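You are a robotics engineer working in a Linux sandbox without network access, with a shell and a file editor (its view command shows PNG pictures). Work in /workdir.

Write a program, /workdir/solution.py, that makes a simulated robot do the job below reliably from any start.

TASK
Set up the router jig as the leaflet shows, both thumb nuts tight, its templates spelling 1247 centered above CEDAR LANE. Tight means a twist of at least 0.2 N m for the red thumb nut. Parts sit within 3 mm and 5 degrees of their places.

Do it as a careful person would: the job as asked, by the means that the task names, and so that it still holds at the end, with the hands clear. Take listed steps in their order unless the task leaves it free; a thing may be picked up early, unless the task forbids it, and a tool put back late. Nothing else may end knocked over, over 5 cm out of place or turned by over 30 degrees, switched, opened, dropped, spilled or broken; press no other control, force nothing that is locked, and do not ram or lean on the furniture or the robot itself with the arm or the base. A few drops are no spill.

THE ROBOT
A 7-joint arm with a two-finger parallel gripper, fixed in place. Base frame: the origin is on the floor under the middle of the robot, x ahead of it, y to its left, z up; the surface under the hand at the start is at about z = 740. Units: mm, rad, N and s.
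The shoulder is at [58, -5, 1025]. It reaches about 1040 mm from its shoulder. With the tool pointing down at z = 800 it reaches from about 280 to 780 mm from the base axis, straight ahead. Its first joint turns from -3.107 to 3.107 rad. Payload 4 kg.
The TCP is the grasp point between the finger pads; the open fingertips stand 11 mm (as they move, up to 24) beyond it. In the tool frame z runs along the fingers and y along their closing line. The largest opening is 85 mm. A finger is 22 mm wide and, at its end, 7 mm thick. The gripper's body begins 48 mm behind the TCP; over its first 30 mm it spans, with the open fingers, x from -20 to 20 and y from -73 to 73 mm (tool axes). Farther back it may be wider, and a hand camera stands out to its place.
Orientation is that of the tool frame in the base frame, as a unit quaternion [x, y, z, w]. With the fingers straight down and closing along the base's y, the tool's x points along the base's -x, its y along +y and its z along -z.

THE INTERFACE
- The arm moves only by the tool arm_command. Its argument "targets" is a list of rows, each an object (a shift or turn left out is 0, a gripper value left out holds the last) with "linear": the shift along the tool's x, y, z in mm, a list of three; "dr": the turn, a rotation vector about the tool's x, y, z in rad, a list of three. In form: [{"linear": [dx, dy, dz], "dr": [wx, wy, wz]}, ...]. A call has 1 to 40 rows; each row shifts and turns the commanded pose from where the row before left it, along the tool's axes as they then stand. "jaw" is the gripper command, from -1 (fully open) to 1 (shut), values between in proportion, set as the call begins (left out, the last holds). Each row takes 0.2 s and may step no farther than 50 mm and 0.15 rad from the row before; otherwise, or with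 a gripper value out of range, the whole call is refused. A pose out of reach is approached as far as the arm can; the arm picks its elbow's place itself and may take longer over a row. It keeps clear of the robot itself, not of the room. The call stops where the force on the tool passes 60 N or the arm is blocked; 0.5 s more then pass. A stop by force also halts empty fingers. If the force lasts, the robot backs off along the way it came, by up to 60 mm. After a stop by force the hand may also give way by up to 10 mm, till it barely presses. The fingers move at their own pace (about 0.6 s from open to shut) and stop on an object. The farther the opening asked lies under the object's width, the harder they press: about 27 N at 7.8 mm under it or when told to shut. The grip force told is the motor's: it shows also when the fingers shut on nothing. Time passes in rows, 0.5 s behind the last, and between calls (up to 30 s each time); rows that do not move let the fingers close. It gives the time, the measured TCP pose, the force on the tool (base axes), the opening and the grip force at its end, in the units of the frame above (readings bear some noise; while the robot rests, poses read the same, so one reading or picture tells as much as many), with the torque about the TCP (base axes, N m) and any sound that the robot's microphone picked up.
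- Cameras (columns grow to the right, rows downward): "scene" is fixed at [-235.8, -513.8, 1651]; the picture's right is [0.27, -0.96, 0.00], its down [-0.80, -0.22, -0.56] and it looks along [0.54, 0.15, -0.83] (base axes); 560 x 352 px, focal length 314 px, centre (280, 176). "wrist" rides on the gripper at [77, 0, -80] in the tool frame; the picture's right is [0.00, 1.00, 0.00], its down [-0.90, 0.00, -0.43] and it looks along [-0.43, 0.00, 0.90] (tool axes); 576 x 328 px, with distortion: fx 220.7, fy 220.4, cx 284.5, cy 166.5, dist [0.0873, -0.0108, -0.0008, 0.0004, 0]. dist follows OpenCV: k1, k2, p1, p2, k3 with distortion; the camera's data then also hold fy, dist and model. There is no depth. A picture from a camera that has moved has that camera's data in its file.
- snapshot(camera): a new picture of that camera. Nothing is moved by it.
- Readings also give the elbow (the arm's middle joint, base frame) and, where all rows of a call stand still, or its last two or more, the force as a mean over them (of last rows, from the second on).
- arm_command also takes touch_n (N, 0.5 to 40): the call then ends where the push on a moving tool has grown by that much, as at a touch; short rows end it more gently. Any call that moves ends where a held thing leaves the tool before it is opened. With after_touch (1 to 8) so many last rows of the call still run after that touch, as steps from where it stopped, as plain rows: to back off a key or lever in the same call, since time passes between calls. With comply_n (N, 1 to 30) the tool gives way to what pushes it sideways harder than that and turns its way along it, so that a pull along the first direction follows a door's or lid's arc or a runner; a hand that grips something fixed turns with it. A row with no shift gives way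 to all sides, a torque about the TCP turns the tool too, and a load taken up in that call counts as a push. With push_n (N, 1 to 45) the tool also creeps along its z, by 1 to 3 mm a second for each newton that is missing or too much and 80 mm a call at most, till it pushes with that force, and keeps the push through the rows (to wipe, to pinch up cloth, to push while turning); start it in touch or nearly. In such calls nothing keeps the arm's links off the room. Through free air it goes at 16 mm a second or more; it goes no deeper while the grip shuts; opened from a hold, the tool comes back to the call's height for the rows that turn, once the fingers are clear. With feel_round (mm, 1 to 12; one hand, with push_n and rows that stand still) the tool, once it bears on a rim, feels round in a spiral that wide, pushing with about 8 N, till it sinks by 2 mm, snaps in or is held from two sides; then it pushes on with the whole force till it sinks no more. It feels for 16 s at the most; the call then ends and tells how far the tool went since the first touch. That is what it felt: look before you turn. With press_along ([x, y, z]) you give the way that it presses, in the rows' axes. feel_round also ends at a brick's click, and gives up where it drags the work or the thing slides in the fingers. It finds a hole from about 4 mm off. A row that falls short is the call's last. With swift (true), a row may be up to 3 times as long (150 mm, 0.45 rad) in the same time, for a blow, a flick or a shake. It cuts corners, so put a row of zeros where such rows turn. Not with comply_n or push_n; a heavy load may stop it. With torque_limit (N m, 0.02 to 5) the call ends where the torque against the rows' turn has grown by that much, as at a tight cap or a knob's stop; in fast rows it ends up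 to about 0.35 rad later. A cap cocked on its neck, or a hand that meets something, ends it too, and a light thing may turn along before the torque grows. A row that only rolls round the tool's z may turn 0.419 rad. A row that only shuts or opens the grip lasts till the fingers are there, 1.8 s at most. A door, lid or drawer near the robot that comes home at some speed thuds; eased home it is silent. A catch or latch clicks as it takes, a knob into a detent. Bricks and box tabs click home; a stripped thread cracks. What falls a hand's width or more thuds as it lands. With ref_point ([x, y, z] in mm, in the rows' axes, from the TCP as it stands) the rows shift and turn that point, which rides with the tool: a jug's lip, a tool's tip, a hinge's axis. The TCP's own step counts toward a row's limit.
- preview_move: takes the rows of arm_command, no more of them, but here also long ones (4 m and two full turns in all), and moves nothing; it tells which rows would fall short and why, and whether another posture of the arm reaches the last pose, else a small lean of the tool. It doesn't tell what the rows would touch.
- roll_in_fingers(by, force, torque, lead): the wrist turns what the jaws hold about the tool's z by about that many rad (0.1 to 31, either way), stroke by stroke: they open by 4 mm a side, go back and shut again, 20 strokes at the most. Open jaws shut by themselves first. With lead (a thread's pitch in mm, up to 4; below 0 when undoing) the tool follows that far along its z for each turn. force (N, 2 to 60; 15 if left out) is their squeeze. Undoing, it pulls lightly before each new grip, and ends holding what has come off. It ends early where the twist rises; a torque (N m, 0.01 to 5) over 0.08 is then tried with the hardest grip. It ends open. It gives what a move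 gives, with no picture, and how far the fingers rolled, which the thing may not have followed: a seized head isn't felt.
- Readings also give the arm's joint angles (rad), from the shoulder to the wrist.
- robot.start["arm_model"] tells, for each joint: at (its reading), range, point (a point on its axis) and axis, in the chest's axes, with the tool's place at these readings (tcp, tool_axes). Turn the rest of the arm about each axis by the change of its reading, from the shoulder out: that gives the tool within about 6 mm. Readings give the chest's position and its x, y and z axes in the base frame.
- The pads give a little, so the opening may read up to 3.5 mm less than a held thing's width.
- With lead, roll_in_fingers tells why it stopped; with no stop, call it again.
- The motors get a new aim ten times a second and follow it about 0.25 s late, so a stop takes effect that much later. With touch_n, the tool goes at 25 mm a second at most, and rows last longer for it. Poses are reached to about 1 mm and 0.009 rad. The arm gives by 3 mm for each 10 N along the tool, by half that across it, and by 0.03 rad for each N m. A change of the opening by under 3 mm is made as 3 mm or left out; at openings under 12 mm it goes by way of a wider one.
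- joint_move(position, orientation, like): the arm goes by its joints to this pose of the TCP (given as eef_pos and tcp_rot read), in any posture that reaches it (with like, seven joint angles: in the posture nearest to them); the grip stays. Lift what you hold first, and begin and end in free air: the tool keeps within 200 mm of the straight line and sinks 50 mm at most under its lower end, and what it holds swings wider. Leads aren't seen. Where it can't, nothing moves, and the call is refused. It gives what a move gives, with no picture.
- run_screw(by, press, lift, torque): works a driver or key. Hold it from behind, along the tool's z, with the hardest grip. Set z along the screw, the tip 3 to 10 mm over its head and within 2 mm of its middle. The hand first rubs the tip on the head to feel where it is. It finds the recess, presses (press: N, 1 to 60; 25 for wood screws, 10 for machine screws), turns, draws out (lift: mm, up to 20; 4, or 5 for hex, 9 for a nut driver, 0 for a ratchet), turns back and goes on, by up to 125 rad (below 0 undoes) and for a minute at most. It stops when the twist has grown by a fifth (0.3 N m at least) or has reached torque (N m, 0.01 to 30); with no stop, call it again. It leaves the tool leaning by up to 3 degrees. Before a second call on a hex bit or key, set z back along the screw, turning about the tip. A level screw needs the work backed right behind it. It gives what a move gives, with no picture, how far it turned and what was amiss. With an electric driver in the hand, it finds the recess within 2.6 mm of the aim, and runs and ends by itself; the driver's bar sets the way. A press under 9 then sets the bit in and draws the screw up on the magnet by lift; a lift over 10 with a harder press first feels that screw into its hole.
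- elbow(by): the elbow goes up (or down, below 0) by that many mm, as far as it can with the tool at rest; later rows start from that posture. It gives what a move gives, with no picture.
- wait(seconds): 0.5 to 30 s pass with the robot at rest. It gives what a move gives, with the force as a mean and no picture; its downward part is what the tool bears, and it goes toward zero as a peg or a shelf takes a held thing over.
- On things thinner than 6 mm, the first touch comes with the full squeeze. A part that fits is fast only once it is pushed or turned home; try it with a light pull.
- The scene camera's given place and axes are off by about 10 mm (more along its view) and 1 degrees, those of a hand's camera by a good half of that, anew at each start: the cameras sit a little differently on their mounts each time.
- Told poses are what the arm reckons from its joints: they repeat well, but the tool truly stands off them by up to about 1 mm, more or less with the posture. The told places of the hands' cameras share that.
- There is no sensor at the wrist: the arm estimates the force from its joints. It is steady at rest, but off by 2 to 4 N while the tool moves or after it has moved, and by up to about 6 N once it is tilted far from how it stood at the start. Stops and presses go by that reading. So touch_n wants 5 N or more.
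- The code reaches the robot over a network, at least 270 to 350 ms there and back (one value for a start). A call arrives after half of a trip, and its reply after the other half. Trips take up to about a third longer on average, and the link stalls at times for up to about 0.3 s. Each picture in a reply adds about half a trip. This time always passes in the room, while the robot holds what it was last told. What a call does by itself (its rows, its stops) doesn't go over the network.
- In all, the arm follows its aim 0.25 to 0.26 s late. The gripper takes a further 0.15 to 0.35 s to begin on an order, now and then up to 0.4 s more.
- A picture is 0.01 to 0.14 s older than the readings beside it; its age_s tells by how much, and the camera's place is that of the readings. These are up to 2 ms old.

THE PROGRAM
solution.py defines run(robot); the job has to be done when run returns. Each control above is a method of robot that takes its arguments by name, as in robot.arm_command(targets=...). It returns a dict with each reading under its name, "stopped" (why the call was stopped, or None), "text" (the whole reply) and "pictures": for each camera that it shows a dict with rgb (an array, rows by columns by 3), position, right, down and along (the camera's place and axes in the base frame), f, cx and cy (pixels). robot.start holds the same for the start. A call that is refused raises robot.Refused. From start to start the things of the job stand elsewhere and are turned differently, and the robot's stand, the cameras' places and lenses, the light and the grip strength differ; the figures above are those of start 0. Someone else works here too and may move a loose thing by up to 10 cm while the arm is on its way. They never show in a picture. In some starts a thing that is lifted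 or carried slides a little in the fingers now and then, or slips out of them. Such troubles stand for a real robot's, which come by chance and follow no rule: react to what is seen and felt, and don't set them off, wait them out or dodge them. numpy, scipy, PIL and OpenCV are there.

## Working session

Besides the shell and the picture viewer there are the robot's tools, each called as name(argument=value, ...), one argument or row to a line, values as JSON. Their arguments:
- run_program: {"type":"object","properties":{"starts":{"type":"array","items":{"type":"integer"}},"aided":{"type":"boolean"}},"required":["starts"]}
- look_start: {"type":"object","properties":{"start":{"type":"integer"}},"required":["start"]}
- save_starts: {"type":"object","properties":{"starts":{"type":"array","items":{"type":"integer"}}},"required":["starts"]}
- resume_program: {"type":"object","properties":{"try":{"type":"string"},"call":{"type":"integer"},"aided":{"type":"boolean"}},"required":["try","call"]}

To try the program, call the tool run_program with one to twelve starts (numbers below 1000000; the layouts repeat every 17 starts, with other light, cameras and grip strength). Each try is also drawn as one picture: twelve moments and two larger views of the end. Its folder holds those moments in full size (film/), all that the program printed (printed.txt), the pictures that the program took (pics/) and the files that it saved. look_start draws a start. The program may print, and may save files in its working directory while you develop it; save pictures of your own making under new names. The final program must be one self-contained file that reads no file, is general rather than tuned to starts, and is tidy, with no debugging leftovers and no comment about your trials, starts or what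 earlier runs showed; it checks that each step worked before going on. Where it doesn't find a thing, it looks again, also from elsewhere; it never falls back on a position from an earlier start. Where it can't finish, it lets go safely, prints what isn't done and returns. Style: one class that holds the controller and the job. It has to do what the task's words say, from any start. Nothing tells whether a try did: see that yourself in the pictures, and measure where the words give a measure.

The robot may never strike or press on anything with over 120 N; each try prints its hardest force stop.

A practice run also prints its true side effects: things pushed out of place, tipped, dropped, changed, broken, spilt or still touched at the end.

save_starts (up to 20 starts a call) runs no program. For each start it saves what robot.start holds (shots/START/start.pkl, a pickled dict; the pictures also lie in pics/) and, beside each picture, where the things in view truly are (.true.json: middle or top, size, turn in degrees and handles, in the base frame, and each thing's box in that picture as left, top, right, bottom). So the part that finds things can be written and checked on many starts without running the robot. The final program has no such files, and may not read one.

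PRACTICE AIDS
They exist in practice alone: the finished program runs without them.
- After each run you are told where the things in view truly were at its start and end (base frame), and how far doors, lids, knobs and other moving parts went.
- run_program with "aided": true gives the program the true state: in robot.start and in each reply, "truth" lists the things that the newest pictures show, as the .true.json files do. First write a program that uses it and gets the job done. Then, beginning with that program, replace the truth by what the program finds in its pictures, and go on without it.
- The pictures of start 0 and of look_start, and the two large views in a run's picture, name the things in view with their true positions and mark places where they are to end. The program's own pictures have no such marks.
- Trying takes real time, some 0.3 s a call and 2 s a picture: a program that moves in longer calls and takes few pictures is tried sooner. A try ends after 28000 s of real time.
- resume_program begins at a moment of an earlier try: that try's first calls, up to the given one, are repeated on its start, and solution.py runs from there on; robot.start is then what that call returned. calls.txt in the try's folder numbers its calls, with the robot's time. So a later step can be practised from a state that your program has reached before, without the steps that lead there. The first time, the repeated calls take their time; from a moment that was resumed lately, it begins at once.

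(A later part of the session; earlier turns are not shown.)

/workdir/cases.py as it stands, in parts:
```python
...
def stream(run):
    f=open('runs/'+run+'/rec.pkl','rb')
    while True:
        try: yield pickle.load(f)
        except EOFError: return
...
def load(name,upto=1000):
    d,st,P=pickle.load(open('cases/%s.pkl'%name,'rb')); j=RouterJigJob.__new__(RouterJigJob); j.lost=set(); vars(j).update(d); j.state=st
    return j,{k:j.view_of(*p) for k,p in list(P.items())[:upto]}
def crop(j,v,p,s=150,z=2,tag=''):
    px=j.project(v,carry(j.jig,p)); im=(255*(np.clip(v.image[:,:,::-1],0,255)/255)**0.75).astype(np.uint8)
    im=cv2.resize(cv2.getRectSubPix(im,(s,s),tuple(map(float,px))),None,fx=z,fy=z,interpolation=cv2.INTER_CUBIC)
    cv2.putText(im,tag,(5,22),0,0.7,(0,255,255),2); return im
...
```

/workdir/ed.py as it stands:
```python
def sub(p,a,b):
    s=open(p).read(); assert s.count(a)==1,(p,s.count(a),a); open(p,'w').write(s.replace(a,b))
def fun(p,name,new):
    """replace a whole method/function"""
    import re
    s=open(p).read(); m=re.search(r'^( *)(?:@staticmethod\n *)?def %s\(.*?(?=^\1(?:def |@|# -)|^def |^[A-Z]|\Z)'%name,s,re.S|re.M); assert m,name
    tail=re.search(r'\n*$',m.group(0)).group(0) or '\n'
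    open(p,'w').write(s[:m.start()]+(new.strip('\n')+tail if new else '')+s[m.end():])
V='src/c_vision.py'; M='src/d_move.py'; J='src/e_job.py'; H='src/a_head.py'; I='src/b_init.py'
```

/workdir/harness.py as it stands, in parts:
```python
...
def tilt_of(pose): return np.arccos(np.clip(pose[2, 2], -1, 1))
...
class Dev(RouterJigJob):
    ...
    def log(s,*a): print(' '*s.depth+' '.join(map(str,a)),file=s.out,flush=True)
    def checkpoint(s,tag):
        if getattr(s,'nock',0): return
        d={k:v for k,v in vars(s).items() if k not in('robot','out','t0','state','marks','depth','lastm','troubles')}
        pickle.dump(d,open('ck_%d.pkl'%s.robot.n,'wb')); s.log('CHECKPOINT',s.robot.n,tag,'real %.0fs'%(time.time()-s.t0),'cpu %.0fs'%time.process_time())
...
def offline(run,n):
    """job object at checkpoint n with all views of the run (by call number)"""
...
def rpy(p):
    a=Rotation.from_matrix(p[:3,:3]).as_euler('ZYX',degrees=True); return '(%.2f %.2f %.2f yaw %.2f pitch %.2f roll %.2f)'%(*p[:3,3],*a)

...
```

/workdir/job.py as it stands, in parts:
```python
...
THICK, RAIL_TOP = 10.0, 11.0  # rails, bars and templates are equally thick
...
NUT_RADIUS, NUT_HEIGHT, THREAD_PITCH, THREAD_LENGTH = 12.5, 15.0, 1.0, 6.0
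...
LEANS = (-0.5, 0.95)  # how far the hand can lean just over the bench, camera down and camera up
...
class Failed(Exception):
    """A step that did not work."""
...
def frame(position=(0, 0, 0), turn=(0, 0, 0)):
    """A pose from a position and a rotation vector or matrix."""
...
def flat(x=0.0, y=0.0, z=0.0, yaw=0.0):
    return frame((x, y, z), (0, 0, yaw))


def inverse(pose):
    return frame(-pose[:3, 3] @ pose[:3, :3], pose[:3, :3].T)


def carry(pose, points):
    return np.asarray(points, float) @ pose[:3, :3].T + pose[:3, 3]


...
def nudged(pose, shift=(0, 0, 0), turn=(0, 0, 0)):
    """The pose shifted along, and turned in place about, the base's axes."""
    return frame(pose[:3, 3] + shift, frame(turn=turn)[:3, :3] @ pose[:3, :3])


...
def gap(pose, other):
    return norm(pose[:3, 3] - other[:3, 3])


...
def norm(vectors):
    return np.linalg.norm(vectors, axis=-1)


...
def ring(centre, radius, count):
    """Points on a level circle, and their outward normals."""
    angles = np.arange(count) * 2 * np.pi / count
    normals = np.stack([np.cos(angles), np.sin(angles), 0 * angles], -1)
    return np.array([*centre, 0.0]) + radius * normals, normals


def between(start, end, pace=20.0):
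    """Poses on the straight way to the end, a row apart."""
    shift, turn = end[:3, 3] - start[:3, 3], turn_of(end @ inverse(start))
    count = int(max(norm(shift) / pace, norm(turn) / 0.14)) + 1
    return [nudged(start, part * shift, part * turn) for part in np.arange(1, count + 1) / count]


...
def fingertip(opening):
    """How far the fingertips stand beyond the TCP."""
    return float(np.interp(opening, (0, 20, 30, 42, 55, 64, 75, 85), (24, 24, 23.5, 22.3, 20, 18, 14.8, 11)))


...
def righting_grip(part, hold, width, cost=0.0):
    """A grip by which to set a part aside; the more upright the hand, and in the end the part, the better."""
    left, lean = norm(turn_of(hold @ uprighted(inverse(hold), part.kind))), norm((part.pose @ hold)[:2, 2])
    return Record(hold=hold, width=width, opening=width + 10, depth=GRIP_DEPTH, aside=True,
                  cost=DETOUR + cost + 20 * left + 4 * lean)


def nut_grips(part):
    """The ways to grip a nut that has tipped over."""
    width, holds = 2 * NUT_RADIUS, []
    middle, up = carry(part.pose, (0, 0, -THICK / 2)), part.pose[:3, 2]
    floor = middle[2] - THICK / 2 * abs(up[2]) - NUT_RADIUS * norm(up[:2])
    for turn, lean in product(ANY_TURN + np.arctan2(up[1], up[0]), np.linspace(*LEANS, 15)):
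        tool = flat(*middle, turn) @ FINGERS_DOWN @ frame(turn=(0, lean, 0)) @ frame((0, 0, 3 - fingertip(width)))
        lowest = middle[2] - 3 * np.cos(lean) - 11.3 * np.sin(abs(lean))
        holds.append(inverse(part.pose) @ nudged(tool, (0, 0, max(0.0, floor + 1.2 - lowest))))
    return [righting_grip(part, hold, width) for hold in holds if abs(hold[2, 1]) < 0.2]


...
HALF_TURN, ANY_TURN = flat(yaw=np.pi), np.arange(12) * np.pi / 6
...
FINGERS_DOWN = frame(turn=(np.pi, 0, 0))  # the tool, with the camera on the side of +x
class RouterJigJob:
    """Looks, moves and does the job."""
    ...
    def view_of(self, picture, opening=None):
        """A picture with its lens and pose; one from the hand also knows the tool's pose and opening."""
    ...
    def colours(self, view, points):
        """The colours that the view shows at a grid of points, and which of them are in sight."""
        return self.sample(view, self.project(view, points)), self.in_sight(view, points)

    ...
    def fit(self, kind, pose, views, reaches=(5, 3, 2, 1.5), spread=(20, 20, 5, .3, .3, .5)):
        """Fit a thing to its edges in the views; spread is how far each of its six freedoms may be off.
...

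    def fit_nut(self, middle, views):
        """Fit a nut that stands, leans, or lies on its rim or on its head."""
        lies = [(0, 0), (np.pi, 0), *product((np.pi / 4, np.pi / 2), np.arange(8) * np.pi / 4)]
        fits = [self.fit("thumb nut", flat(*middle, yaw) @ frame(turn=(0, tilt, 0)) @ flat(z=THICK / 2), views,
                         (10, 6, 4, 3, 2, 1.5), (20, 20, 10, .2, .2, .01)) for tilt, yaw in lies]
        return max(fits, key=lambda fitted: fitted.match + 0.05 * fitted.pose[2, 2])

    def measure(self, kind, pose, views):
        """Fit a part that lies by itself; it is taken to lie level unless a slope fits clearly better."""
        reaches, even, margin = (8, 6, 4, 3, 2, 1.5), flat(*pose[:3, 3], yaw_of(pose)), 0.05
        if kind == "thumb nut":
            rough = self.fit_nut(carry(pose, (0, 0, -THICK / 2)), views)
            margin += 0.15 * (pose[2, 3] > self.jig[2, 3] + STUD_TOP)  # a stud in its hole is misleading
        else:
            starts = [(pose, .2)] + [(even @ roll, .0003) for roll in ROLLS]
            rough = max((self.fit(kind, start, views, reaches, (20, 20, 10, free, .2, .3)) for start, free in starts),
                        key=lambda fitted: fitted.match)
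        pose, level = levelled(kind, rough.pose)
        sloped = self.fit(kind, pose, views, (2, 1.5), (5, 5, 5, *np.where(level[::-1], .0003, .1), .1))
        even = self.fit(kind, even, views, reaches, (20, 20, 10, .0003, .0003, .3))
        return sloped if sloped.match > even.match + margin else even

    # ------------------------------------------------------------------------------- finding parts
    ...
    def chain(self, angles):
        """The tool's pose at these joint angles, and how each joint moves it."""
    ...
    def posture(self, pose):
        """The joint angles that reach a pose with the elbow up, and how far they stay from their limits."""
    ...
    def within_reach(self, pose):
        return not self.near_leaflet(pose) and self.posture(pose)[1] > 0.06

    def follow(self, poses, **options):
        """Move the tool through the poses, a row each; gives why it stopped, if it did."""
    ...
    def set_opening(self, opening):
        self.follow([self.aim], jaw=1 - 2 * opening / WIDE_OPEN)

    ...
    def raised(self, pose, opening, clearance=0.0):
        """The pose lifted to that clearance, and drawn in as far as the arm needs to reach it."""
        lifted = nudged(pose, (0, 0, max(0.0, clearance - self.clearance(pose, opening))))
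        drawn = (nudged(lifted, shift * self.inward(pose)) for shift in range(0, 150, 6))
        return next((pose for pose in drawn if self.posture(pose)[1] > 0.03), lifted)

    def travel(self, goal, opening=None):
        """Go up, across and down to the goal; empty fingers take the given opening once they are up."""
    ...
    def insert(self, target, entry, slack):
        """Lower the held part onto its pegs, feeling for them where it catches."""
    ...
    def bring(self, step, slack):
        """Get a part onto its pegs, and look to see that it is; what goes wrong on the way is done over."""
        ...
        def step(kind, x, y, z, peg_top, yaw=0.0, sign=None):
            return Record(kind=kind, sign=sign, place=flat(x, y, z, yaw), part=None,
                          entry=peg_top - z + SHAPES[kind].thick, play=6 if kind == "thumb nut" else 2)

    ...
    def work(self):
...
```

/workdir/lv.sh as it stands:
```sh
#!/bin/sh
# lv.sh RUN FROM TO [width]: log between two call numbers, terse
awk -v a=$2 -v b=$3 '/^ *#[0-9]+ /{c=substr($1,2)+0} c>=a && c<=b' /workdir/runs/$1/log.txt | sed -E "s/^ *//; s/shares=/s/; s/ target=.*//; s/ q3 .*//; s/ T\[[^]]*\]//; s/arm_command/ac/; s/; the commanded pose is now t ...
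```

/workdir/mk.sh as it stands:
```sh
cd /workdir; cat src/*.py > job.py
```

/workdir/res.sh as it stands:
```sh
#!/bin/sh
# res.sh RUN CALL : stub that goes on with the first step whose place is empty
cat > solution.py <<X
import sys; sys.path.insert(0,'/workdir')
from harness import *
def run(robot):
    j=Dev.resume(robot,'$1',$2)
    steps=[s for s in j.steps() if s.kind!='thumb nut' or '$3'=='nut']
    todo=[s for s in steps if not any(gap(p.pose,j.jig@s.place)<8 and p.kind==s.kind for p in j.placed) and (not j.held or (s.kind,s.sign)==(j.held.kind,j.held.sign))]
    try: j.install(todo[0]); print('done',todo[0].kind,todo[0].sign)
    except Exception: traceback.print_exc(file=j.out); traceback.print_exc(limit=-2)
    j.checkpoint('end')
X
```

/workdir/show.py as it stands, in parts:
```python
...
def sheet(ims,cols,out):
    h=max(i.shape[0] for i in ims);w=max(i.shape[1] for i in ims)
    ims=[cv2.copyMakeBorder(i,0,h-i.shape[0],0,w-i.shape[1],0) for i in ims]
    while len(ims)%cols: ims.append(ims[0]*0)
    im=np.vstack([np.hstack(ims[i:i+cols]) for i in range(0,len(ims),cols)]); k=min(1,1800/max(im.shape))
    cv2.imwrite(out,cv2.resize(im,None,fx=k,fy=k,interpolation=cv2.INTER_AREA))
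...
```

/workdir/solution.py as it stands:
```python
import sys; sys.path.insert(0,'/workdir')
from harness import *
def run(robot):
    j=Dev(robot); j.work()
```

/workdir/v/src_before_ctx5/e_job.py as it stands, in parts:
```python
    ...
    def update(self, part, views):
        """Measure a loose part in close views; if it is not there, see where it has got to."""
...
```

View /workdir/v/a.png

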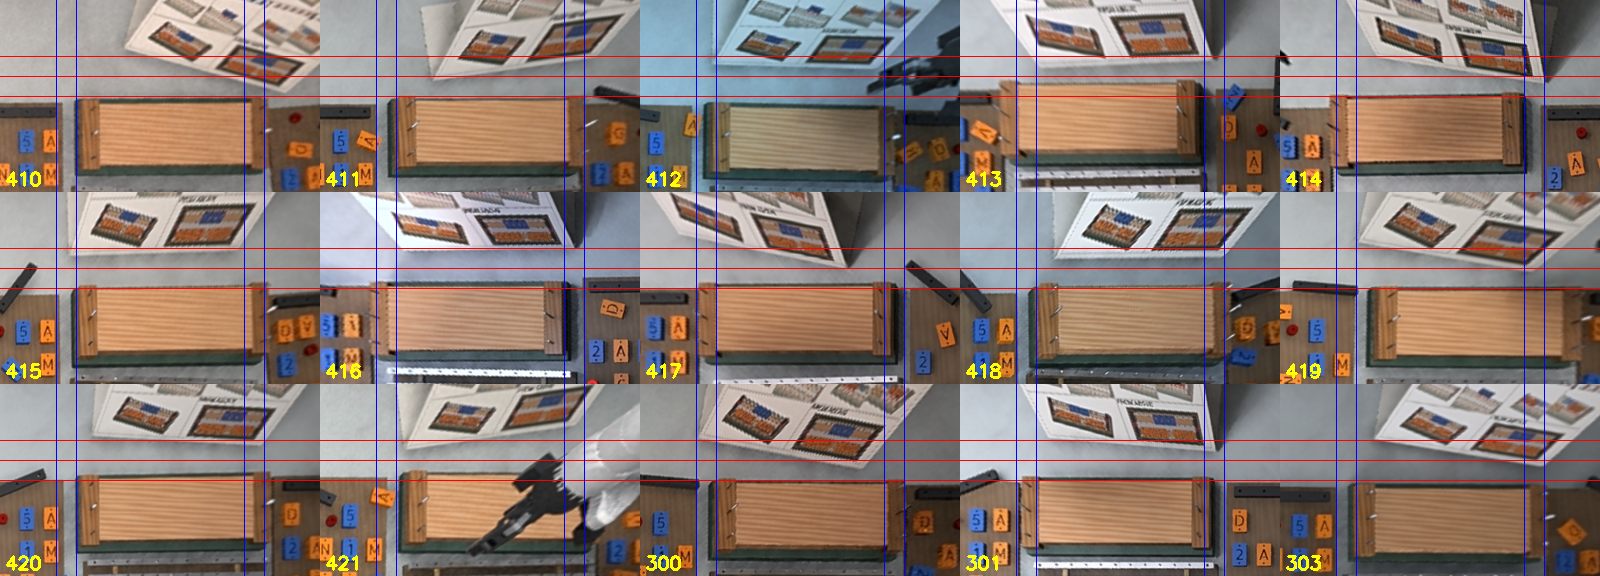

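```bash
cd /workdir && cat > t55.py <<'X'
from cases import *
from show import sheet
run='035_start437'; j,V=offline(run,320)
P={251:(415,-10,-18),253:(415,-10,-18),256:(415,-10,-18),263:(393,20,-18),265:(393,20,-18),268:(393,20,-18),270:(393,20,-18),273:(393,20,-18),279:(205,0,48),282:(205,0,45),294:(14.6,-177.5,-18),298:(14.6,-177.5,-18),302:(14.6,-177.5,-18),308:(205,0,48),318:(205,0,30),320:(205,0,30),361:(205,0,30),363:(205,0,30),218:(-205,0,36),220:(-205,0,36),246:(-205,0,30),248:(-205,0,30)}
ims=[crop(j,V[k],p,80,3.3,str(k)) for k,p in P.items() if k in V]
sheet(ims,6,'v/a.png')
X
python3 t55.py
```

```text
(no output)
```

View /workdir/v/a.png

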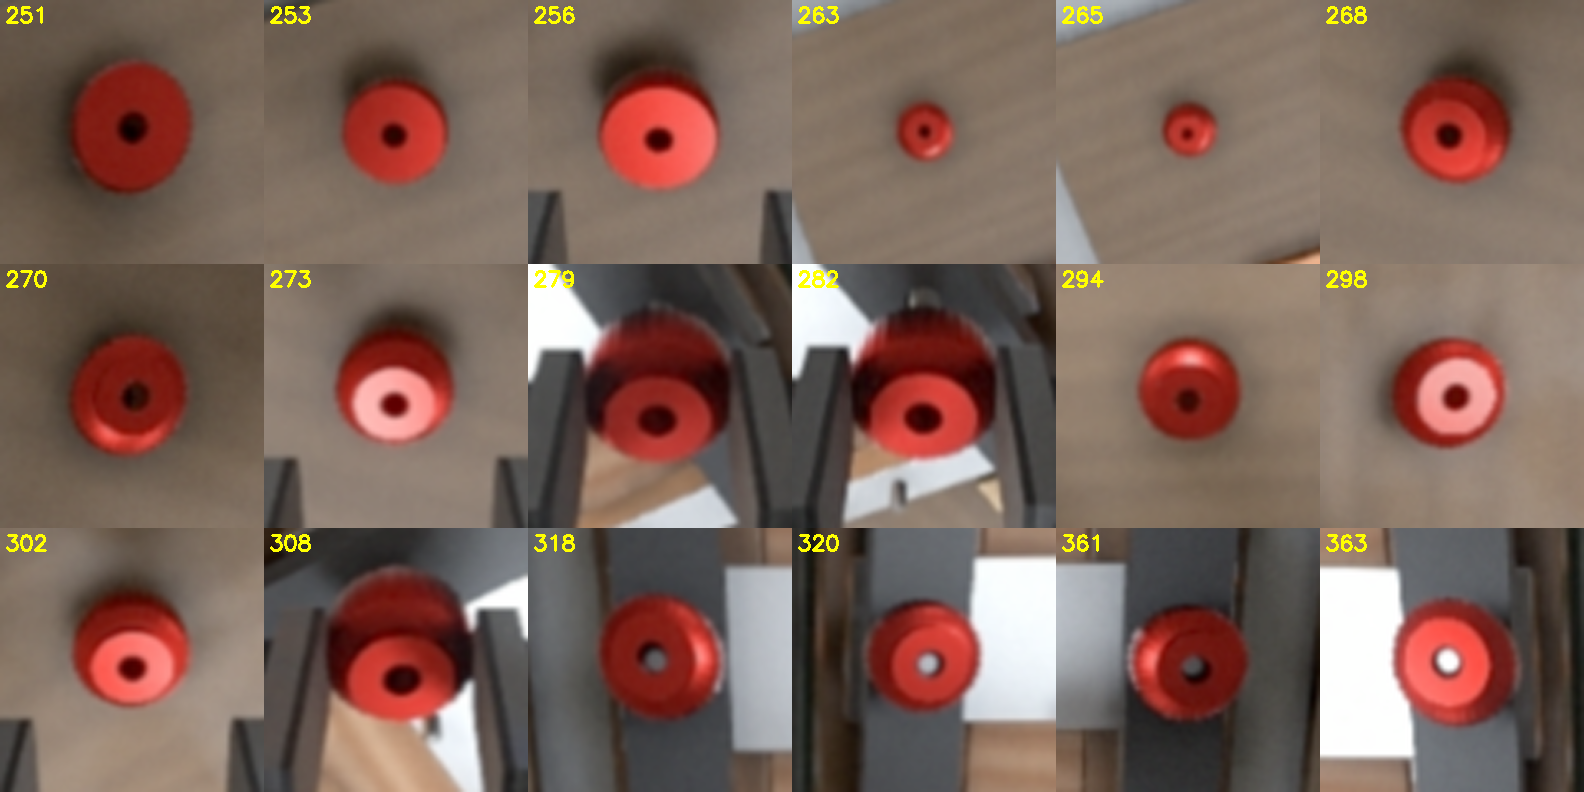

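```bash
cd /workdir && cat > t56.py <<'X'
"""collect all located nuts with their two views -> cases/nuts.pk"""
from cases import *
from multiprocessing import Pool
def one(run):
    L=open(run+'/log.txt').read().split('\n'); want=[]; on=False; snaps=[]
    for l in L:
        if '> locate' in l: on='thumb nut' in l; snaps=[]
        m=re.match(r' *#(\d+) snap',l)
        if m: snaps.append(int(m.group(1)))
        m=re.search(r'< measure +<\(([-\d.]+) ([-\d.]+) ([-\d.]+) y([-\d.]+) t([-\d.]+)\)',l)
        if m and on and len(snaps)>1: want.append((snaps[-2:],[float(x) for x in m.groups()])); on=False
    if not want: return []
    cks=sorted(int(re.findall(r'ck_(\d+)',f)[0]) for f in glob.glob(run+'/ck_*'))
    d=pickle.load(open('%s/ck_%d.pkl'%(run,cks[1]),'rb')); d={k:d[k] for k in ('mount','mount_error','calibrated','balance','table','jig') if k in d}
    first=int('\n'.join(L).split('#')[1].split()[0])-1; P={}; need={k for s,_ in want for k in s}
    for i,(name,k,r) in enumerate(stream(run[5:])):
        if i+first in need: p=dict(r['pictures']['wrist']); p['rgb']=np.asarray(p['rgb'],np.uint8); P[i+first]=p
    return [(run[5:],s,pose,d,[P[k] for k in s]) for s,pose in want]
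if __name__=='__main__':
    runs=sorted(sum((glob.glob('runs/%s_start*'%n) for n in ('023','024','033','035')),[]))
    out=sum(Pool(2).map(one,runs),[]); pickle.dump(out,open('cases/nuts.pk','wb')); print(len(out))
X
time python3 t56.py
cat > t57.py <<'X'
from cases import *
from show import sheet
N=pickle.load(open('cases/nuts.pk','rb'))
def ld(n):
    run,s,p,d,P=n; j=RouterJigJob.__new__(RouterJigJob); j.balance=np.ones(3,np.float32); vars(j).update(d)
    return j,[j.view_of(q,85) for q in P],flat(*p[:3],np.radians(p[3]))@frame(turn=(0,np.radians(p[4]),0))
def contrast(j,pose,views):
    rings=np.array([ring((0,0),r,24)[0] for r in (5.7,10.3)])
    out=[]
    for v in views:
        c=j.colours(v,carry(pose,rings))[0].sum(-1)+10
        out.append(np.abs(np.log(c[0]/c[1])).mean())
    return out
if __name__=='__main__':
    R=[]
    for k,n in enumerate(N):
        j,V,pose=ld(n)
        if n[2][4]<10: R.append((np.mean(contrast(j,pose,V)),k,n[0],n[1],np.round(contrast(j,pose,V),2),np.round((inverse(j.jig)@pose)[:3,3]),round(n[2][4])))
    R.sort(key=lambda r:-r[0]); print(len(R),'median',np.median([r[0] for r in R]))
    for r in R[:22]: print('%.3f'%r[0],*r[1:])
X
python3 t57.py
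```

```text
232
207 median 0.04655729
0.693 177 035_start437 [294, 298] [0.3  1.09] [  15. -177.  -14.] 0
0.546 179 035_start437 [361, 363] [0.34 0.76] [206.  -1.  36.] 0
0.404 182 035_start437 [451, 453] [0.36 0.45] [205.  -1.  35.] 0
0.401 178 035_start437 [318, 320] [0.35 0.45] [205.  -0.  35.] 0
0.387 181 035_start437 [422, 424] [0.36 0.41] [205.  -1.  35.] 0
0.378 180 035_start437 [391, 393] [0.35 0.41] [205.  -1.  35.] 0
0.372 176 035_start437 [268, 270] [0.44 0.31] [393.  20. -15.] 0
0.084 115 033_start416 [338, 342] [0.1  0.07] [-415.  -10.  -15.] 0
0.081 171 035_start436 [345, 347] [0.07 0.09] [205.  -0.  35.] 0
0.081 119 033_start416 [406, 408] [0.06 0.1 ] [205.   0.  42.] 0
0.079 157 035_start434 [330, 332] [0.07 0.09] [205.   0.  35.] 0
0.078 120 033_start416 [436, 438] [0.07 0.09] [205.   1.  35.] 0
0.076 170 035_start436 [313, 315] [0.07 0.09] [205.  -0.  42.] 0
0.076 199 035_start440 [270, 272] [0.07 0.08] [298. -28. -15.] 0
0.075 150 033_start421 [300, 302] [0.05 0.1 ] [205.  -0.  42.] 0
0.074 156 035_start434 [300, 302] [0.06 0.08] [205.  -0.  42.] 0
0.074 149 033_start421 [276, 280] [0.07 0.08] [401. -19. -15.] 0
0.073 169 035_start436 [296, 298] [0.1  0.05] [391.  -6. -14.] 0
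0.073 87 033_start412 [251, 255] [0.09 0.06] [-440.   -6.  -13.] 0
0.073 151 033_start421 [333, 335] [0.04 0.1 ] [205.   0.  36.] 0
0.069 88 033_start412 [272, 274] [0.09 0.05] [-205.   -0.   43.] 0
0.068 224 035_start444 [278, 280] [0.09 0.05] [206.  -0.  42.] 0
real	0m4.997s
user	0m1.428s
sys	0m2.740s
```

```bash
cd /workdir && python3 - <<'X'
from ed import *
fun(V,'fit_nut','''
    def fit_nut(self, middle, views):
        """Fit a nut that stands, leans or lies on its rim."""
        lies = [(0, 0), *product((np.pi / 4, np.pi / 2), np.arange(8) * np.pi / 4)]
        fits = [self.fit("thumb nut", flat(*middle, yaw) @ frame(turn=(0, tilt, 0)) @ flat(z=THICK / 2), views,
                         (10, 6, 4, 3, 2, 1.5), (20, 20, 10, .2, .2, .01)) for tilt, yaw in lies]
        return max(fits, key=lambda fitted: fitted.match + 0.05 * fitted.pose[2, 2])

    def on_its_head(self, pose, views):
        """Whether a nut that seems to stand shows a collar, which is lit otherwise than the shoulder round it."""
        rings = carry(pose, [ring((0, 0), radius, 24)[0] for radius in (5.7, 10.3)])
        light = np.log([self.colours(view, rings)[0].sum(-1) + 10 for view in views])
        return pose[2, 2] > 0.85 and np.abs(light[:, 0] - light[:, 1]).mean() > 0.2
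''')
sub(V,'''        return sloped if sloped.match > even.match + margin else even
''','''        fitted = sloped if sloped.match > even.match + margin else even
        if kind == "thumb nut" and self.on_its_head(fitted.pose, views):
            fitted.pose = fitted.pose @ frame((0, 0, -NUT_HEIGHT), (np.pi, 0, 0))
        return fitted
''')
fun(H,'nut_grips','''
def nut_grips(part):
    """The ways to grip a nut that has tipped over; a leaning hand shifts till its lower corner clears the bench."""
    width, middle, up = 2 * NUT_RADIUS, carry(part.pose, (0, 0, -THICK / 2)), part.pose[:3, 2]
    height, holds = THICK / 2 * abs(up[2]) + NUT_RADIUS * norm(up[:2]), []
    for turn, lean in product(ANY_TURN + np.arctan2(up[1], up[0]), np.linspace(*LEANS, 15)):
        shift = max(0.0, 1.2 + 3 * np.cos(lean) + 11.3 * np.sin(abs(lean)) - height) / np.sin(lean)
        tips = flat(*middle, turn) @ FINGERS_DOWN @ frame(turn=(0, lean, 0)) @ frame((shift, 0, 3))
        holds.append(inverse(part.pose) @ tips @ frame((0, 0, -fingertip(width))))
    return [righting_grip(part, hold, width) for hold in holds if abs(hold[2, 1]) < 0.2]
''')
X
sh mk.sh; git diff --no-index --stat job_v3.py job.py | tail -1
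cat > t58.py <<'X'
from t57 import *
from multiprocessing import Pool
def one(k):
    j,V,pose=ld(N[k]); f=j.measure('thumb nut',pose,V); t0=N[k][2][4]; t=np.degrees(tilt_of(f.pose))
    g=j.measure('thumb nut',f.pose,V)
    if abs(t-t0)>6 or gap(f.pose,pose)>1.5 or 8<t0<40 or gap(g.pose,f.pose)>1.5: return '%d %s %s was t%.0f now %s sc%.2f again %s c%s'%(k,N[k][0],N[k][1],t0,ps(inverse(j.jig)@f.pose),f.score,ps(inverse(j.jig)@g.pose),np.round(contrast(j,f.pose,V),2))
if __name__=='__main__':
    for s in Pool(2).map(one,range(len(N))):
        if s: print(s)
X
time python3 t58.py | cut -c1-190
```

```text
0 023_start202 [229, 231] was t51 now (-442.47 19.63 -15.52 y-56.01 t86.47) sc0.27 again (-461.64 23.25 -12.93 y177.69 t40.24) c[0.14 0.08]
31 023_start210 [222, 224] was t90 now (-464.89 -41.78 -21.50 y-148.84 t54.59) sc0.34 again (-465.64 -39.10 -26.39 y-5.02 t90.53) c[0.3  0.38]
43 023_start213 [251, 253] was t87 now (448.26 -10.91 -23.10 y-2.39 t80.35) sc0.38 again (448.78 -12.93 -38.42 y179.85 t95.74) c[0.15 0.04]
54 024_start342 [227, 229] was t92 now (-244.88 80.26 -33.73 y-117.13 t160.95) sc0.42 again (-243.89 75.23 -25.37 y140.14 t92.21) c[0.34 0.31]
55 024_start342 [240, 242] was t91 now (-251.79 81.87 -24.86 y138.25 t78.69) sc0.51 again (-243.71 75.12 -24.60 y141.29 t90.77) c[0.38 0.12]
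56 024_start342 [253, 255] was t93 now (-244.65 72.84 -21.70 y-78.46 t67.16) sc0.46 again (-243.80 75.29 -25.30 y139.82 t93.40) c[0.24 0.28]
57 024_start342 [266, 268] was t92 now (-244.67 72.98 -21.49 y-78.88 t65.07) sc0.48 again (-243.67 75.26 -25.58 y139.71 t92.27) c[0.23 0.29]
58 024_start342 [279, 281] was t93 now (-251.36 81.83 -25.15 y-40.92 t91.41) sc0.33 again (-243.83 75.11 -24.54 y139.75 t93.05) c[0.41 0.12]
59 024_start342 [292, 294] was t92 now (-244.44 72.74 -21.51 y-79.25 t64.86) sc0.45 again (-243.74 75.20 -25.32 y140.24 t91.97) c[0.2  0.27]
60 024_start342 [305, 307] was t93 now (-244.35 72.99 -21.38 y-76.04 t65.93) sc0.45 again (-243.69 75.26 -25.17 y140.01 t92.49) c[0.2  0.25]
61 024_start342 [318, 320] was t93 now (-246.89 73.99 -17.75 y-121.81 t36.03) sc0.23 again (-243.85 75.19 -24.86 y140.15 t92.58) c[0.35 0.33]
62 024_start342 [331, 333] was t92 now (-251.46 81.45 -24.51 y-40.41 t91.35) sc0.52 again (-243.80 75.14 -24.84 y140.46 t92.11) c[0.25 0.14]
63 024_start342 [344, 346] was t91 now (-251.66 82.01 -24.92 y137.94 t78.63) sc0.57 again (-243.80 75.22 -25.58 y140.56 t91.67) c[0.39 0.13]
64 024_start342 [357, 359] was t92 now (-251.30 81.57 -24.44 y-40.55 t91.44) sc0.45 again (-243.84 75.22 -24.59 y140.01 t91.59) c[0.22 0.13]
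65 024_start342 [370, 372] was t93 now (-244.40 72.80 -21.95 y-79.11 t69.15) sc0.42 again (-243.78 75.15 -24.91 y139.93 t92.52) c[0.22 0.24]
66 024_start342 [383, 385] was t93 now (-251.80 82.11 -24.67 y138.59 t80.84) sc0.55 again (-243.78 75.19 -24.43 y139.81 t92.79) c[0.44 0.1 ]
67 024_start342 [396, 398] was t92 now (-246.92 74.09 -16.48 y-127.10 t36.70) sc0.27 again (-243.67 75.27 -24.42 y139.87 t92.37) c[0.36 0.33]
68 024_start342 [409, 411] was t92 now (-244.67 72.71 -21.47 y-78.31 t66.95) sc0.42 again (-243.65 75.24 -24.67 y140.71 t92.46) c[0.25 0.29]
69 024_start342 [422, 424] was t92 now (-251.45 81.46 -24.37 y-40.00 t91.00) sc0.45 again (-243.92 75.16 -25.00 y140.32 t91.97) c[0.26 0.13]
70 024_start342 [435, 437] was t91 now (-251.51 81.92 -23.51 y138.32 t77.76) sc0.40 again (-243.67 75.40 -24.93 y140.55 t91.41) c[0.33 0.12]
71 024_start342 [448, 450] was t92 now (-245.07 72.98 -22.09 y-77.18 t63.17) sc0.38 again (-243.83 75.10 -25.01 y140.24 t91.52) c[0.28 0.27]
72 024_start342 [461, 463] was t92 now (-244.41 72.92 -21.52 y-77.39 t66.88) sc0.48 again (-243.73 75.19 -25.08 y140.04 t91.98) c[0.21 0.26]
77 033_start410 [296, 298] was t0 now (314.44 39.91 -6.15 y-25.46 t0.02) sc0.00 again (314.96 39.85 -5.05 y-25.46 t0.02) c[0.03 0.04]
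162 035_start435 [281, 285] was t0 now (414.91 -8.88 -26.96 y15.15 t51.58) sc0.03 again (415.29 -11.59 -29.50 y15.16 t0.05) c[0.07 0.02]
176 035_start437 [268, 270] was t0 now (392.79 19.81 -29.66 y23.77 t179.98) sc0.60 again (392.79 19.81 -29.71 y23.77 t179.98) c[0.49 0.37]
177 035_start437 [294, 298] was t0 now (14.64 -177.47 -29.45 y90.08 t179.98) sc0.57 again (14.64 -177.47 -29.45 y90.08 t179.98) c[0.5  0.92]
178 035_start437 [318, 320] was t0 now (204.98 -0.09 19.73 y89.99 t179.98) sc0.58 again (204.98 -0.10 19.74 y89.99 t179.98) c[0.26 0.3 ]
179 035_start437 [361, 363] was t0 now (205.50 -0.64 20.38 y89.99 t179.98) sc0.68 again (205.51 -0.63 20.45 y89.99 t179.98) c[0.3  0.62]
180 035_start437 [391, 393] was t0 now (205.40 -0.88 20.14 y89.99 t179.98) sc0.55 again (205.40 -0.88 20.17 y89.99 t179.98) c[0.32 0.3 ]
181 035_start437 [422, 424] was t0 now (205.15 -0.98 20.27 y89.99 t179.98) sc0.63 again (205.15 -0.98 20.23 y89.99 t179.98) c[0.25 0.29]
182 035_start437 [451, 453] was t0 now (204.99 -1.06 20.30 y89.99 t179.98) sc0.62 again (204.99 -1.05 20.28 y89.99 t179.98) c[0.25 0.32]
195 035_start440 [203, 205] was t0 now (-442.87 22.38 -16.34 y-69.13 t0.02) sc0.25 again (-442.98 22.41 -15.89 y-69.13 t0.02) c[0.09 0.07]bash: git: command not found

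real	1m57.988s
user	3m50.750s
sys	0m0.648s
```

```bash
cd /workdir && ./res.sh 035_start437 261 nut && cat solution.py | tail -5
```

```text
    steps=[s for s in j.steps() if s.kind!='thumb nut' or 'nut'=='nut']
    todo=[s for s in steps if not any(gap(p.pose,j.jig@s.place)<8 and p.kind==s.kind for p in j.placed) and (not j.held or (s.kind,s.sign)==(j.held.kind,j.held.sign))]
    try: j.install(todo[0]); print('done',todo[0].kind,todo[0].sign)
    except Exception: traceback.print_exc(file=j.out); traceback.print_exc(limit=-2)
    j.checkpoint('end')
```

resume_program(
  try="035_start437",
  call=261,
)

```text
start 437: the program ran to its end; ended at 1271 s after 91 calls; force stops 0; side effects: none; picture: runs/036_start437/film.png
truly, at the start (base frame, mm): router jig bed middle [483.0, -22.0, 775.0], turned -90.0 degrees; narrow pin rail middle [258.0, -36.0, 764.0], turned -90.0 degrees; wide pin rail middle [308.0, -36.0, 764.0], turned -90.0 degrees; narrow pin rail middle [360.0, -36.0, 764.0], turned -90.0 degrees; clamp bar middle [560.0, 357.0, 753.0], turned -159.0 degrees; clamp bar middle [546.0, -377.0, 753.0], turned -180.0 degrees; number one template middle [390.0, 333.0, 753.0], turned -90.0 degrees; number two template middle [390.0, -317.0, 753.0], turned -90.0 degrees; number four template middle [304.0, 249.0, 753.0], turned -144.0 degrees; number seven template middle [390.0, -437.0, 753.0], turned -90.0 degrees; letter c template middle [308.0, -377.0, 753.0], turned -90.0 degrees; letter e template middle [308.0, 393.0, 753.0], turned -90.0 degrees; letter d template middle [473.0, -317.0, 753.0], turned -90.0 degrees; letter a template middle [473.0, 273.0, 753.0], turned -90.0 degrees; letter r template middle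 [291.0, -322.0, 753.0], turned 111.0 degrees; letter l template middle [308.0, 333.0, 753.0], turned -90.0 degrees
truly, at the end (base frame, mm): router jig bed middle [483.0, -22.0, 775.0], turned -90.0 degrees; narrow pin rail middle [423.0, -22.0, 787.0], turned -90.0 degrees; wide pin rail middle [483.0, -22.0, 787.0], turned -90.0 degrees; narrow pin rail middle [543.0, -22.0, 787.0], turned -90.0 degrees; clamp bar middle [482.0, 184.0, 794.0], turned 90.0 degrees; clamp bar middle [483.0, -226.0, 794.0], turned 90.0 degrees; number one template middle [390.0, 333.0, 753.0], turned -90.0 degrees; number two template middle [390.0, -317.0, 753.0], turned -90.0 degrees; number four template middle [304.0, 249.0, 753.0], turned -144.0 degrees; number seven template middle [390.0, -437.0, 753.0], turned -90.0 degrees; letter c template middle [308.0, -377.0, 753.0], turned -90.0 degrees; letter e template middle [308.0, 393.0, 753.0], turned -90.0 degrees; letter d template middle [473.0, -317.0, 753.0], turned -90.0 degrees; letter a template middle [473.0, 273.0, 753.0], turned -90.0 degrees; letter r template middle [291.0, -322.0, 753.0], turned 111.0 degrees; letter l template middle [308.0, 333.0, 753.0], turned -90.0 degrees
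done thumb nut None
```

```bash
cd /workdir && ./lv.sh 036_start437 261 400 170 | grep -E "locate|plan|FAILED|release|jaw: 1.0|turn_nut|TEXT" | cut -c1-170; ./res.sh 035_start437 320 nut
```

```text
< locate   (393.03 19.83 -29.20 yaw 23.90 pitch -0.02 roll -180.00)
< plan  <hold=(0.44 -2.12 -27.46 y-78.24 t28.65) opening=35.00 depth=8.50 cost=44.12> 
#277 902s ac[1] {jaw: 1.0} -> [504.4, -414.1, 776.2] F[0.9, -0.8, 0.0] w26.0
TEXT stopped in row 12: TOUCH
< release  <thumb nut (308.17 -35.80 765.41 y13.57 t96.72)> 
< locate   (39.83 -168.88 -14.74 yaw -16.91 pitch -0.01 roll 0.01)
< plan  <hold=(-0.00 -0.00 15.25 y180.00 t180.00) opening=33 depth=8.50 cost=1.08
#311 1003s ac[1] {jaw: 1.0} -> [314.3, -61.7, 779.0] F[-0.2, -0.6, -0.1] w25.7
TEXT stopped in row 7: TOUCH
< release  <thumb nut (483.45 -226.83 820.77 y-120.11 t0.10)> 
< locate   (205.16 -0.09 42.18 yaw -30.07 pitch -0.01 roll 0.01)
TEXT mean force: [0.11, -0.79, -0.31] | fingers rolled: 14.992 | strokes: 6
TEXT mean force: [0.49, 0.83, -0.78] | fingers rolled: 13.788 | strokes: 5
TEXT mean force: [-0.29, -0.9, -0.33] | fingers rolled: 8.727 | strokes: 5 | stopped: it turns too hard, or the strokes slip, at about 0.29 N m
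#334 1220s ac[1] {jaw: 1.0} -> [482.8, -226.6, 826.6] F[-0.6, -1.0, -0.1] w24.8
TEXT stopped in row 2: the torque grew by the amount asked
< turn_nut  True 
< locate   (68.66 -54.17 29.04 yaw 178.17 pitch -4.10 roll 71.79)
```

resume_program(
  try="035_start437",
  call=320,
)

```text
start 437: the program ran to its end; ended at 1387 s after 86 calls; force stops 0; side effects: none; picture: runs/037_start437/film.png
truly, at the start (base frame, mm): router jig bed middle [483.0, -22.0, 775.0], turned -90.0 degrees; narrow pin rail middle [258.0, -36.0, 764.0], turned -90.0 degrees; wide pin rail middle [308.0, -36.0, 764.0], turned -90.0 degrees; narrow pin rail middle [360.0, -36.0, 764.0], turned -90.0 degrees; clamp bar middle [560.0, 357.0, 753.0], turned -159.0 degrees; clamp bar middle [546.0, -377.0, 753.0], turned -180.0 degrees; number one template middle [390.0, 333.0, 753.0], turned -90.0 degrees; number two template middle [390.0, -317.0, 753.0], turned -90.0 degrees; number four template middle [304.0, 249.0, 753.0], turned -144.0 degrees; number seven template middle [390.0, -437.0, 753.0], turned -90.0 degrees; letter c template middle [308.0, -377.0, 753.0], turned -90.0 degrees; letter e template middle [308.0, 393.0, 753.0], turned -90.0 degrees; letter d template middle [473.0, -317.0, 753.0], turned -90.0 degrees; letter a template middle [473.0, 273.0, 753.0], turned -90.0 degrees; letter r template middle [291.0, -322.0, 753.0], turned 111.0 degrees; letter l template middle [308.0, 333.0, 753.0], turned -90.0 degrees
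truly, at the end (base frame, mm): router jig bed middle [483.0, -22.0, 775.0], turned -90.0 degrees; narrow pin rail middle [423.0, -22.0, 787.0], turned -90.0 degrees; wide pin rail middle [483.0, -22.0, 787.0], turned -90.0 degrees; narrow pin rail middle [543.0, -22.0, 787.0], turned -90.0 degrees; clamp bar middle [482.0, 184.0, 794.0], turned 90.0 degrees; clamp bar middle [483.0, -226.0, 794.0], turned 90.0 degrees; number one template middle [390.0, 333.0, 753.0], turned -90.0 degrees; number two template middle [390.0, -317.0, 753.0], turned -90.0 degrees; number four template middle [304.0, 249.0, 753.0], turned -144.0 degrees; number seven template middle [390.0, -437.0, 753.0], turned -90.0 degrees; letter c template middle [308.0, -377.0, 753.0], turned -90.0 degrees; letter e template middle [308.0, 393.0, 753.0], turned -90.0 degrees; letter d template middle [473.0, -317.0, 753.0], turned -90.0 degrees; letter a template middle [473.0, 273.0, 753.0], turned -90.0 degrees; letter r template middle [291.0, -322.0, 753.0], turned 111.0 degrees; letter l template middle [308.0, 333.0, 753.0], turned -90.0 degrees
done thumb nut None
```

```bash
cd /workdir; ./lv.sh 037_start437 320 420 170 | grep -E "locate|plan|FAILED|release|jaw: 1.0|turn_nut|TEXT" | cut -c1-150; ./lv.sh 036_start437 281 308 120 | grep -v "< fit" | head -40
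```

```text
< locate   (177.87 64.84 24.50 yaw -179.69 pitch 0.01 roll -0.01)
< plan  <hold=(-2.08 -0.63 -27.46 y-163.20 t28.65) opening=35.00 depth=8.50 cost=43.79> 
#330 1010s ac[1] {jaw: 1.0} -> [483.0, -226.1, 826.0] F[-2.2, 0.5, 0.5] w26.0
TEXT stopped in row 12: TOUCH
< release  <thumb nut (308.81 -35.91 765.22 y-4.65 t96.84)> 
< locate   (42.42 -169.02 -15.07 yaw -18.24 pitch -0.01 roll 0.01)
< plan  <hold=(0.00 0.00 15.25 y0.00 t180.00) opening=33 depth=8.50 cost=1.00
#364 1107s ac[1] {jaw: 1.0} -> [314.3, -64.2, 778.9] F[0.3, -0.2, 0.5] w26.0
TEXT stopped in row 7: TOUCH
< release  <thumb nut (482.88 -226.94 820.30 y-120.14 t0.06)> 
< locate   (205.16 0.12 42.42 yaw -30.10 pitch -0.01 roll 0.01)
TEXT mean force: [-0.4, -0.05, -0.79] | fingers rolled: 14.992 | strokes: 6
TEXT mean force: [-0.84, -0.09, -0.55] | fingers rolled: 13.788 | strokes: 5
TEXT mean force: [-0.01, 0.42, 0.06] | fingers rolled: 9.652 | strokes: 7 | stopped: the twist at the wrist rose to the torque asked for
#387 1342s ac[1] {jaw: 1.0} -> [483.2, -227.2, 825.8] F[0.8, -0.1, -0.1] w23.9
TEXT stopped in row 2: the torque grew by the amount asked
< turn_nut  True 
< locate   (205.23 -0.21 35.16 yaw -30.10 pitch -0.01 roll 0.01)
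#281 918s ac[7]  -> [313.6, -62.5, 791.4] F[-1.1, 0.9, 0.0] w25.7
#282 921s ac[15] {touch_n: 6.0} -> [313.8, -61.9, 770.6] F[-1.4, 1.1, 0.9] w25.7
TEXT stopped in row 12: TOUCH
#283 922s ac[1] {jaw: 0.25} -> [313.9, -61.9, 770.7] F[-1.5, 1.4, 0.3] w32.5
#284 924s ac[4]  -> [317.1, -78.0, 802.4] F[-0.5, 1.7, -0.5] w32.5
< release  <thumb nut (308.17 -35.80 765.41 y13.57 t96.72)> 
< set_aside  <thumb nut (308.17 -35.80 765.41 y13.57 t96.72)> 
< find  <thumb nut (308.17 -35.80 765.41 y13.57 t96.72)> 
#285 926s ac[6]  -> [316.7, -77.6, 876.5] F[-0.6, 1.5, -1.4] w32.5
#286 943s joint_move  -> [345.2, -72.3, 878.6] F[-1.0, 1.1, -0.9] w32.5
#287 945s ac[4] {jaw: -1.0} -> [345.3, -71.5, 838.3] F[-0.2, 0.6, -0.2] w85.2
#289 946s ac[1]  -> [345.7, -71.6, 847.5] F[-1.1, -0.3, -2.3] w85.2
#290 962s joint_move  -> [323.8, -34.7, 847.2] F[0.4, 0.0, -0.2] w85.2
#291 964s ac[1]  -> [323.6, -34.8, 839.0] F[0.3, -0.1, -0.1] w85.2
#293 966s ac[1]  -> [322.6, -35.1, 862.7] F[0.0, 0.6, -0.5] w85.2
#295 968s ac[3]  -> [310.4, -124.4, 861.9] F[-0.8, 1.3, 0.0] w85.2
> look_around [<thumb nut (308.17 -35.80 765.41 y13.57 t96.72)>]
#297 975s joint_move  -> [258.0, -89.2, 932.7] F[-0.1, 0.6, -1.6] w85.2
#299 980s joint_move  -> [323.7, -34.7, 932.5] F[0.0, -0.3, 1.0] w85.2
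< find  <thumb nut (313.63 -62.21 772.53 y-106.95 t6.99)> 
#301 984s ac[4]  -> [310.5, -60.8, 839.0] F[0.0, 0.7, -0.2] w85.2
#303 987s ac[3]  -> [289.1, -147.3, 839.6] F[0.1, 0.6, -1.4] w85.2
< locate   (39.83 -168.88 -14.74 yaw -16.91 pitch -0.01 roll 0.01)
< plan  <hold=(-0.00 -0.00 15.25 y180.00 t180.00) opening=33 depth=8.50 cost=1.08
#305 992s ac[3]  -> [287.9, -148.0, 852.3] F[-0.6, 1.0, -1.5] w85.2
#306 995s joint_move  -> [313.3, -61.4, 850.3] F[0.0, 0.7, -0.9] w85.2
#307 997s ac[4] {jaw: 0.22} -> [313.8, -61.6, 818.4] F[-0.4, 0.2, 0.5] w32.9
```

```bash
cd /workdir && cat > stress4.py <<'X'
"""dev only: lets each nut fall four times on the way; the nuts are not turned"""
from stress import *
class Nuts(Dev):
    def steps(s): return [x for x in RouterJigJob.steps() if not x.sign]
    def check_all(s,steps): pass
    def screw_on(s,step):
        s.rng=np.random.default_rng(int(abs(s.jig[0,3]*1000+s.jig[1,3]*77+step.place[0,3]))%100000)
        s.left=4
        while True:
            try: nut=s.bring(step,THREAD_LENGTH+SLACK); break
            except Failed as e:
                if 'on purpose' not in str(e): raise
        s.log('NUTDONE',rpy(inverse(s.jig)@nut.pose)); return nut
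    def look_over(s,*a,**k):
        s.looks=getattr(s,'looks',0)+1
        if s.looks>70: raise Failed('enough')
        return super().look_over(*a,**k)
    def pick(s,*a):
        s.looks=35; return super().pick(*a)
    def line_up(s,target,entry):
        if s.held.kind=='thumb nut' and s.left>0:
            s.left-=1; w=s.held.way.width
            goal=target@flat(z=entry+5)@inverse(s.held.grip); r=s.rng.random()
            a,b=s.raised(s.aim,w),s.raised(goal,w); v=np.zeros(3)
            if r<0.1: mid=b
            elif r<0.45: mid=nudged(s.aim,(0,0,s.rng.uniform(.4,1)*(a[2,3]-s.aim[2,3]))); v=np.array((0,0,s.rng.uniform(5,18)))
            else:
                u=s.rng.uniform(0,1)
                q=s.posture(a)[0]*(1-u)+s.posture(b)[0]*u; mid=s.raised(s.chain(q)[0],w)
                v=(s.chain(q+0.01*(s.posture(b)[0]-s.posture(a)[0]))[0]-s.chain(q)[0])[:3,3]*(1,1,0); v=v/max(norm(v),1e-6)*s.rng.uniform(0,30)
                if not(s.within_reach(nudged(mid,-2*v)) and s.within_reach(nudged(mid,2*v))): v*=0
            if v[2]: s.follow(between(s.aim,mid)); mid=nudged(mid,2*v)
            else: s.travel(nudged(mid,-2*v))
            s.checkpoint('drop')
            s.follow([nudged(mid,k*v) for k in (-1,0,1,2)],jaw=1-2*(w+4)/85); s.set_opening(0)
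            s.log('DROP',s.held.kind,s.held.sign,rpy(inverse(s.jig)@mid@s.held.grip),'v %.0f'%(5*norm(v)))
            raise Failed('dropped on purpose')
        super().line_up(target,entry)
X
cat > solution.py <<'X'
import sys; sys.path.insert(0,'/workdir')
from stress4 import *
def run(robot):
    Nuts(robot).work()
X
```

```text
(no output)
```

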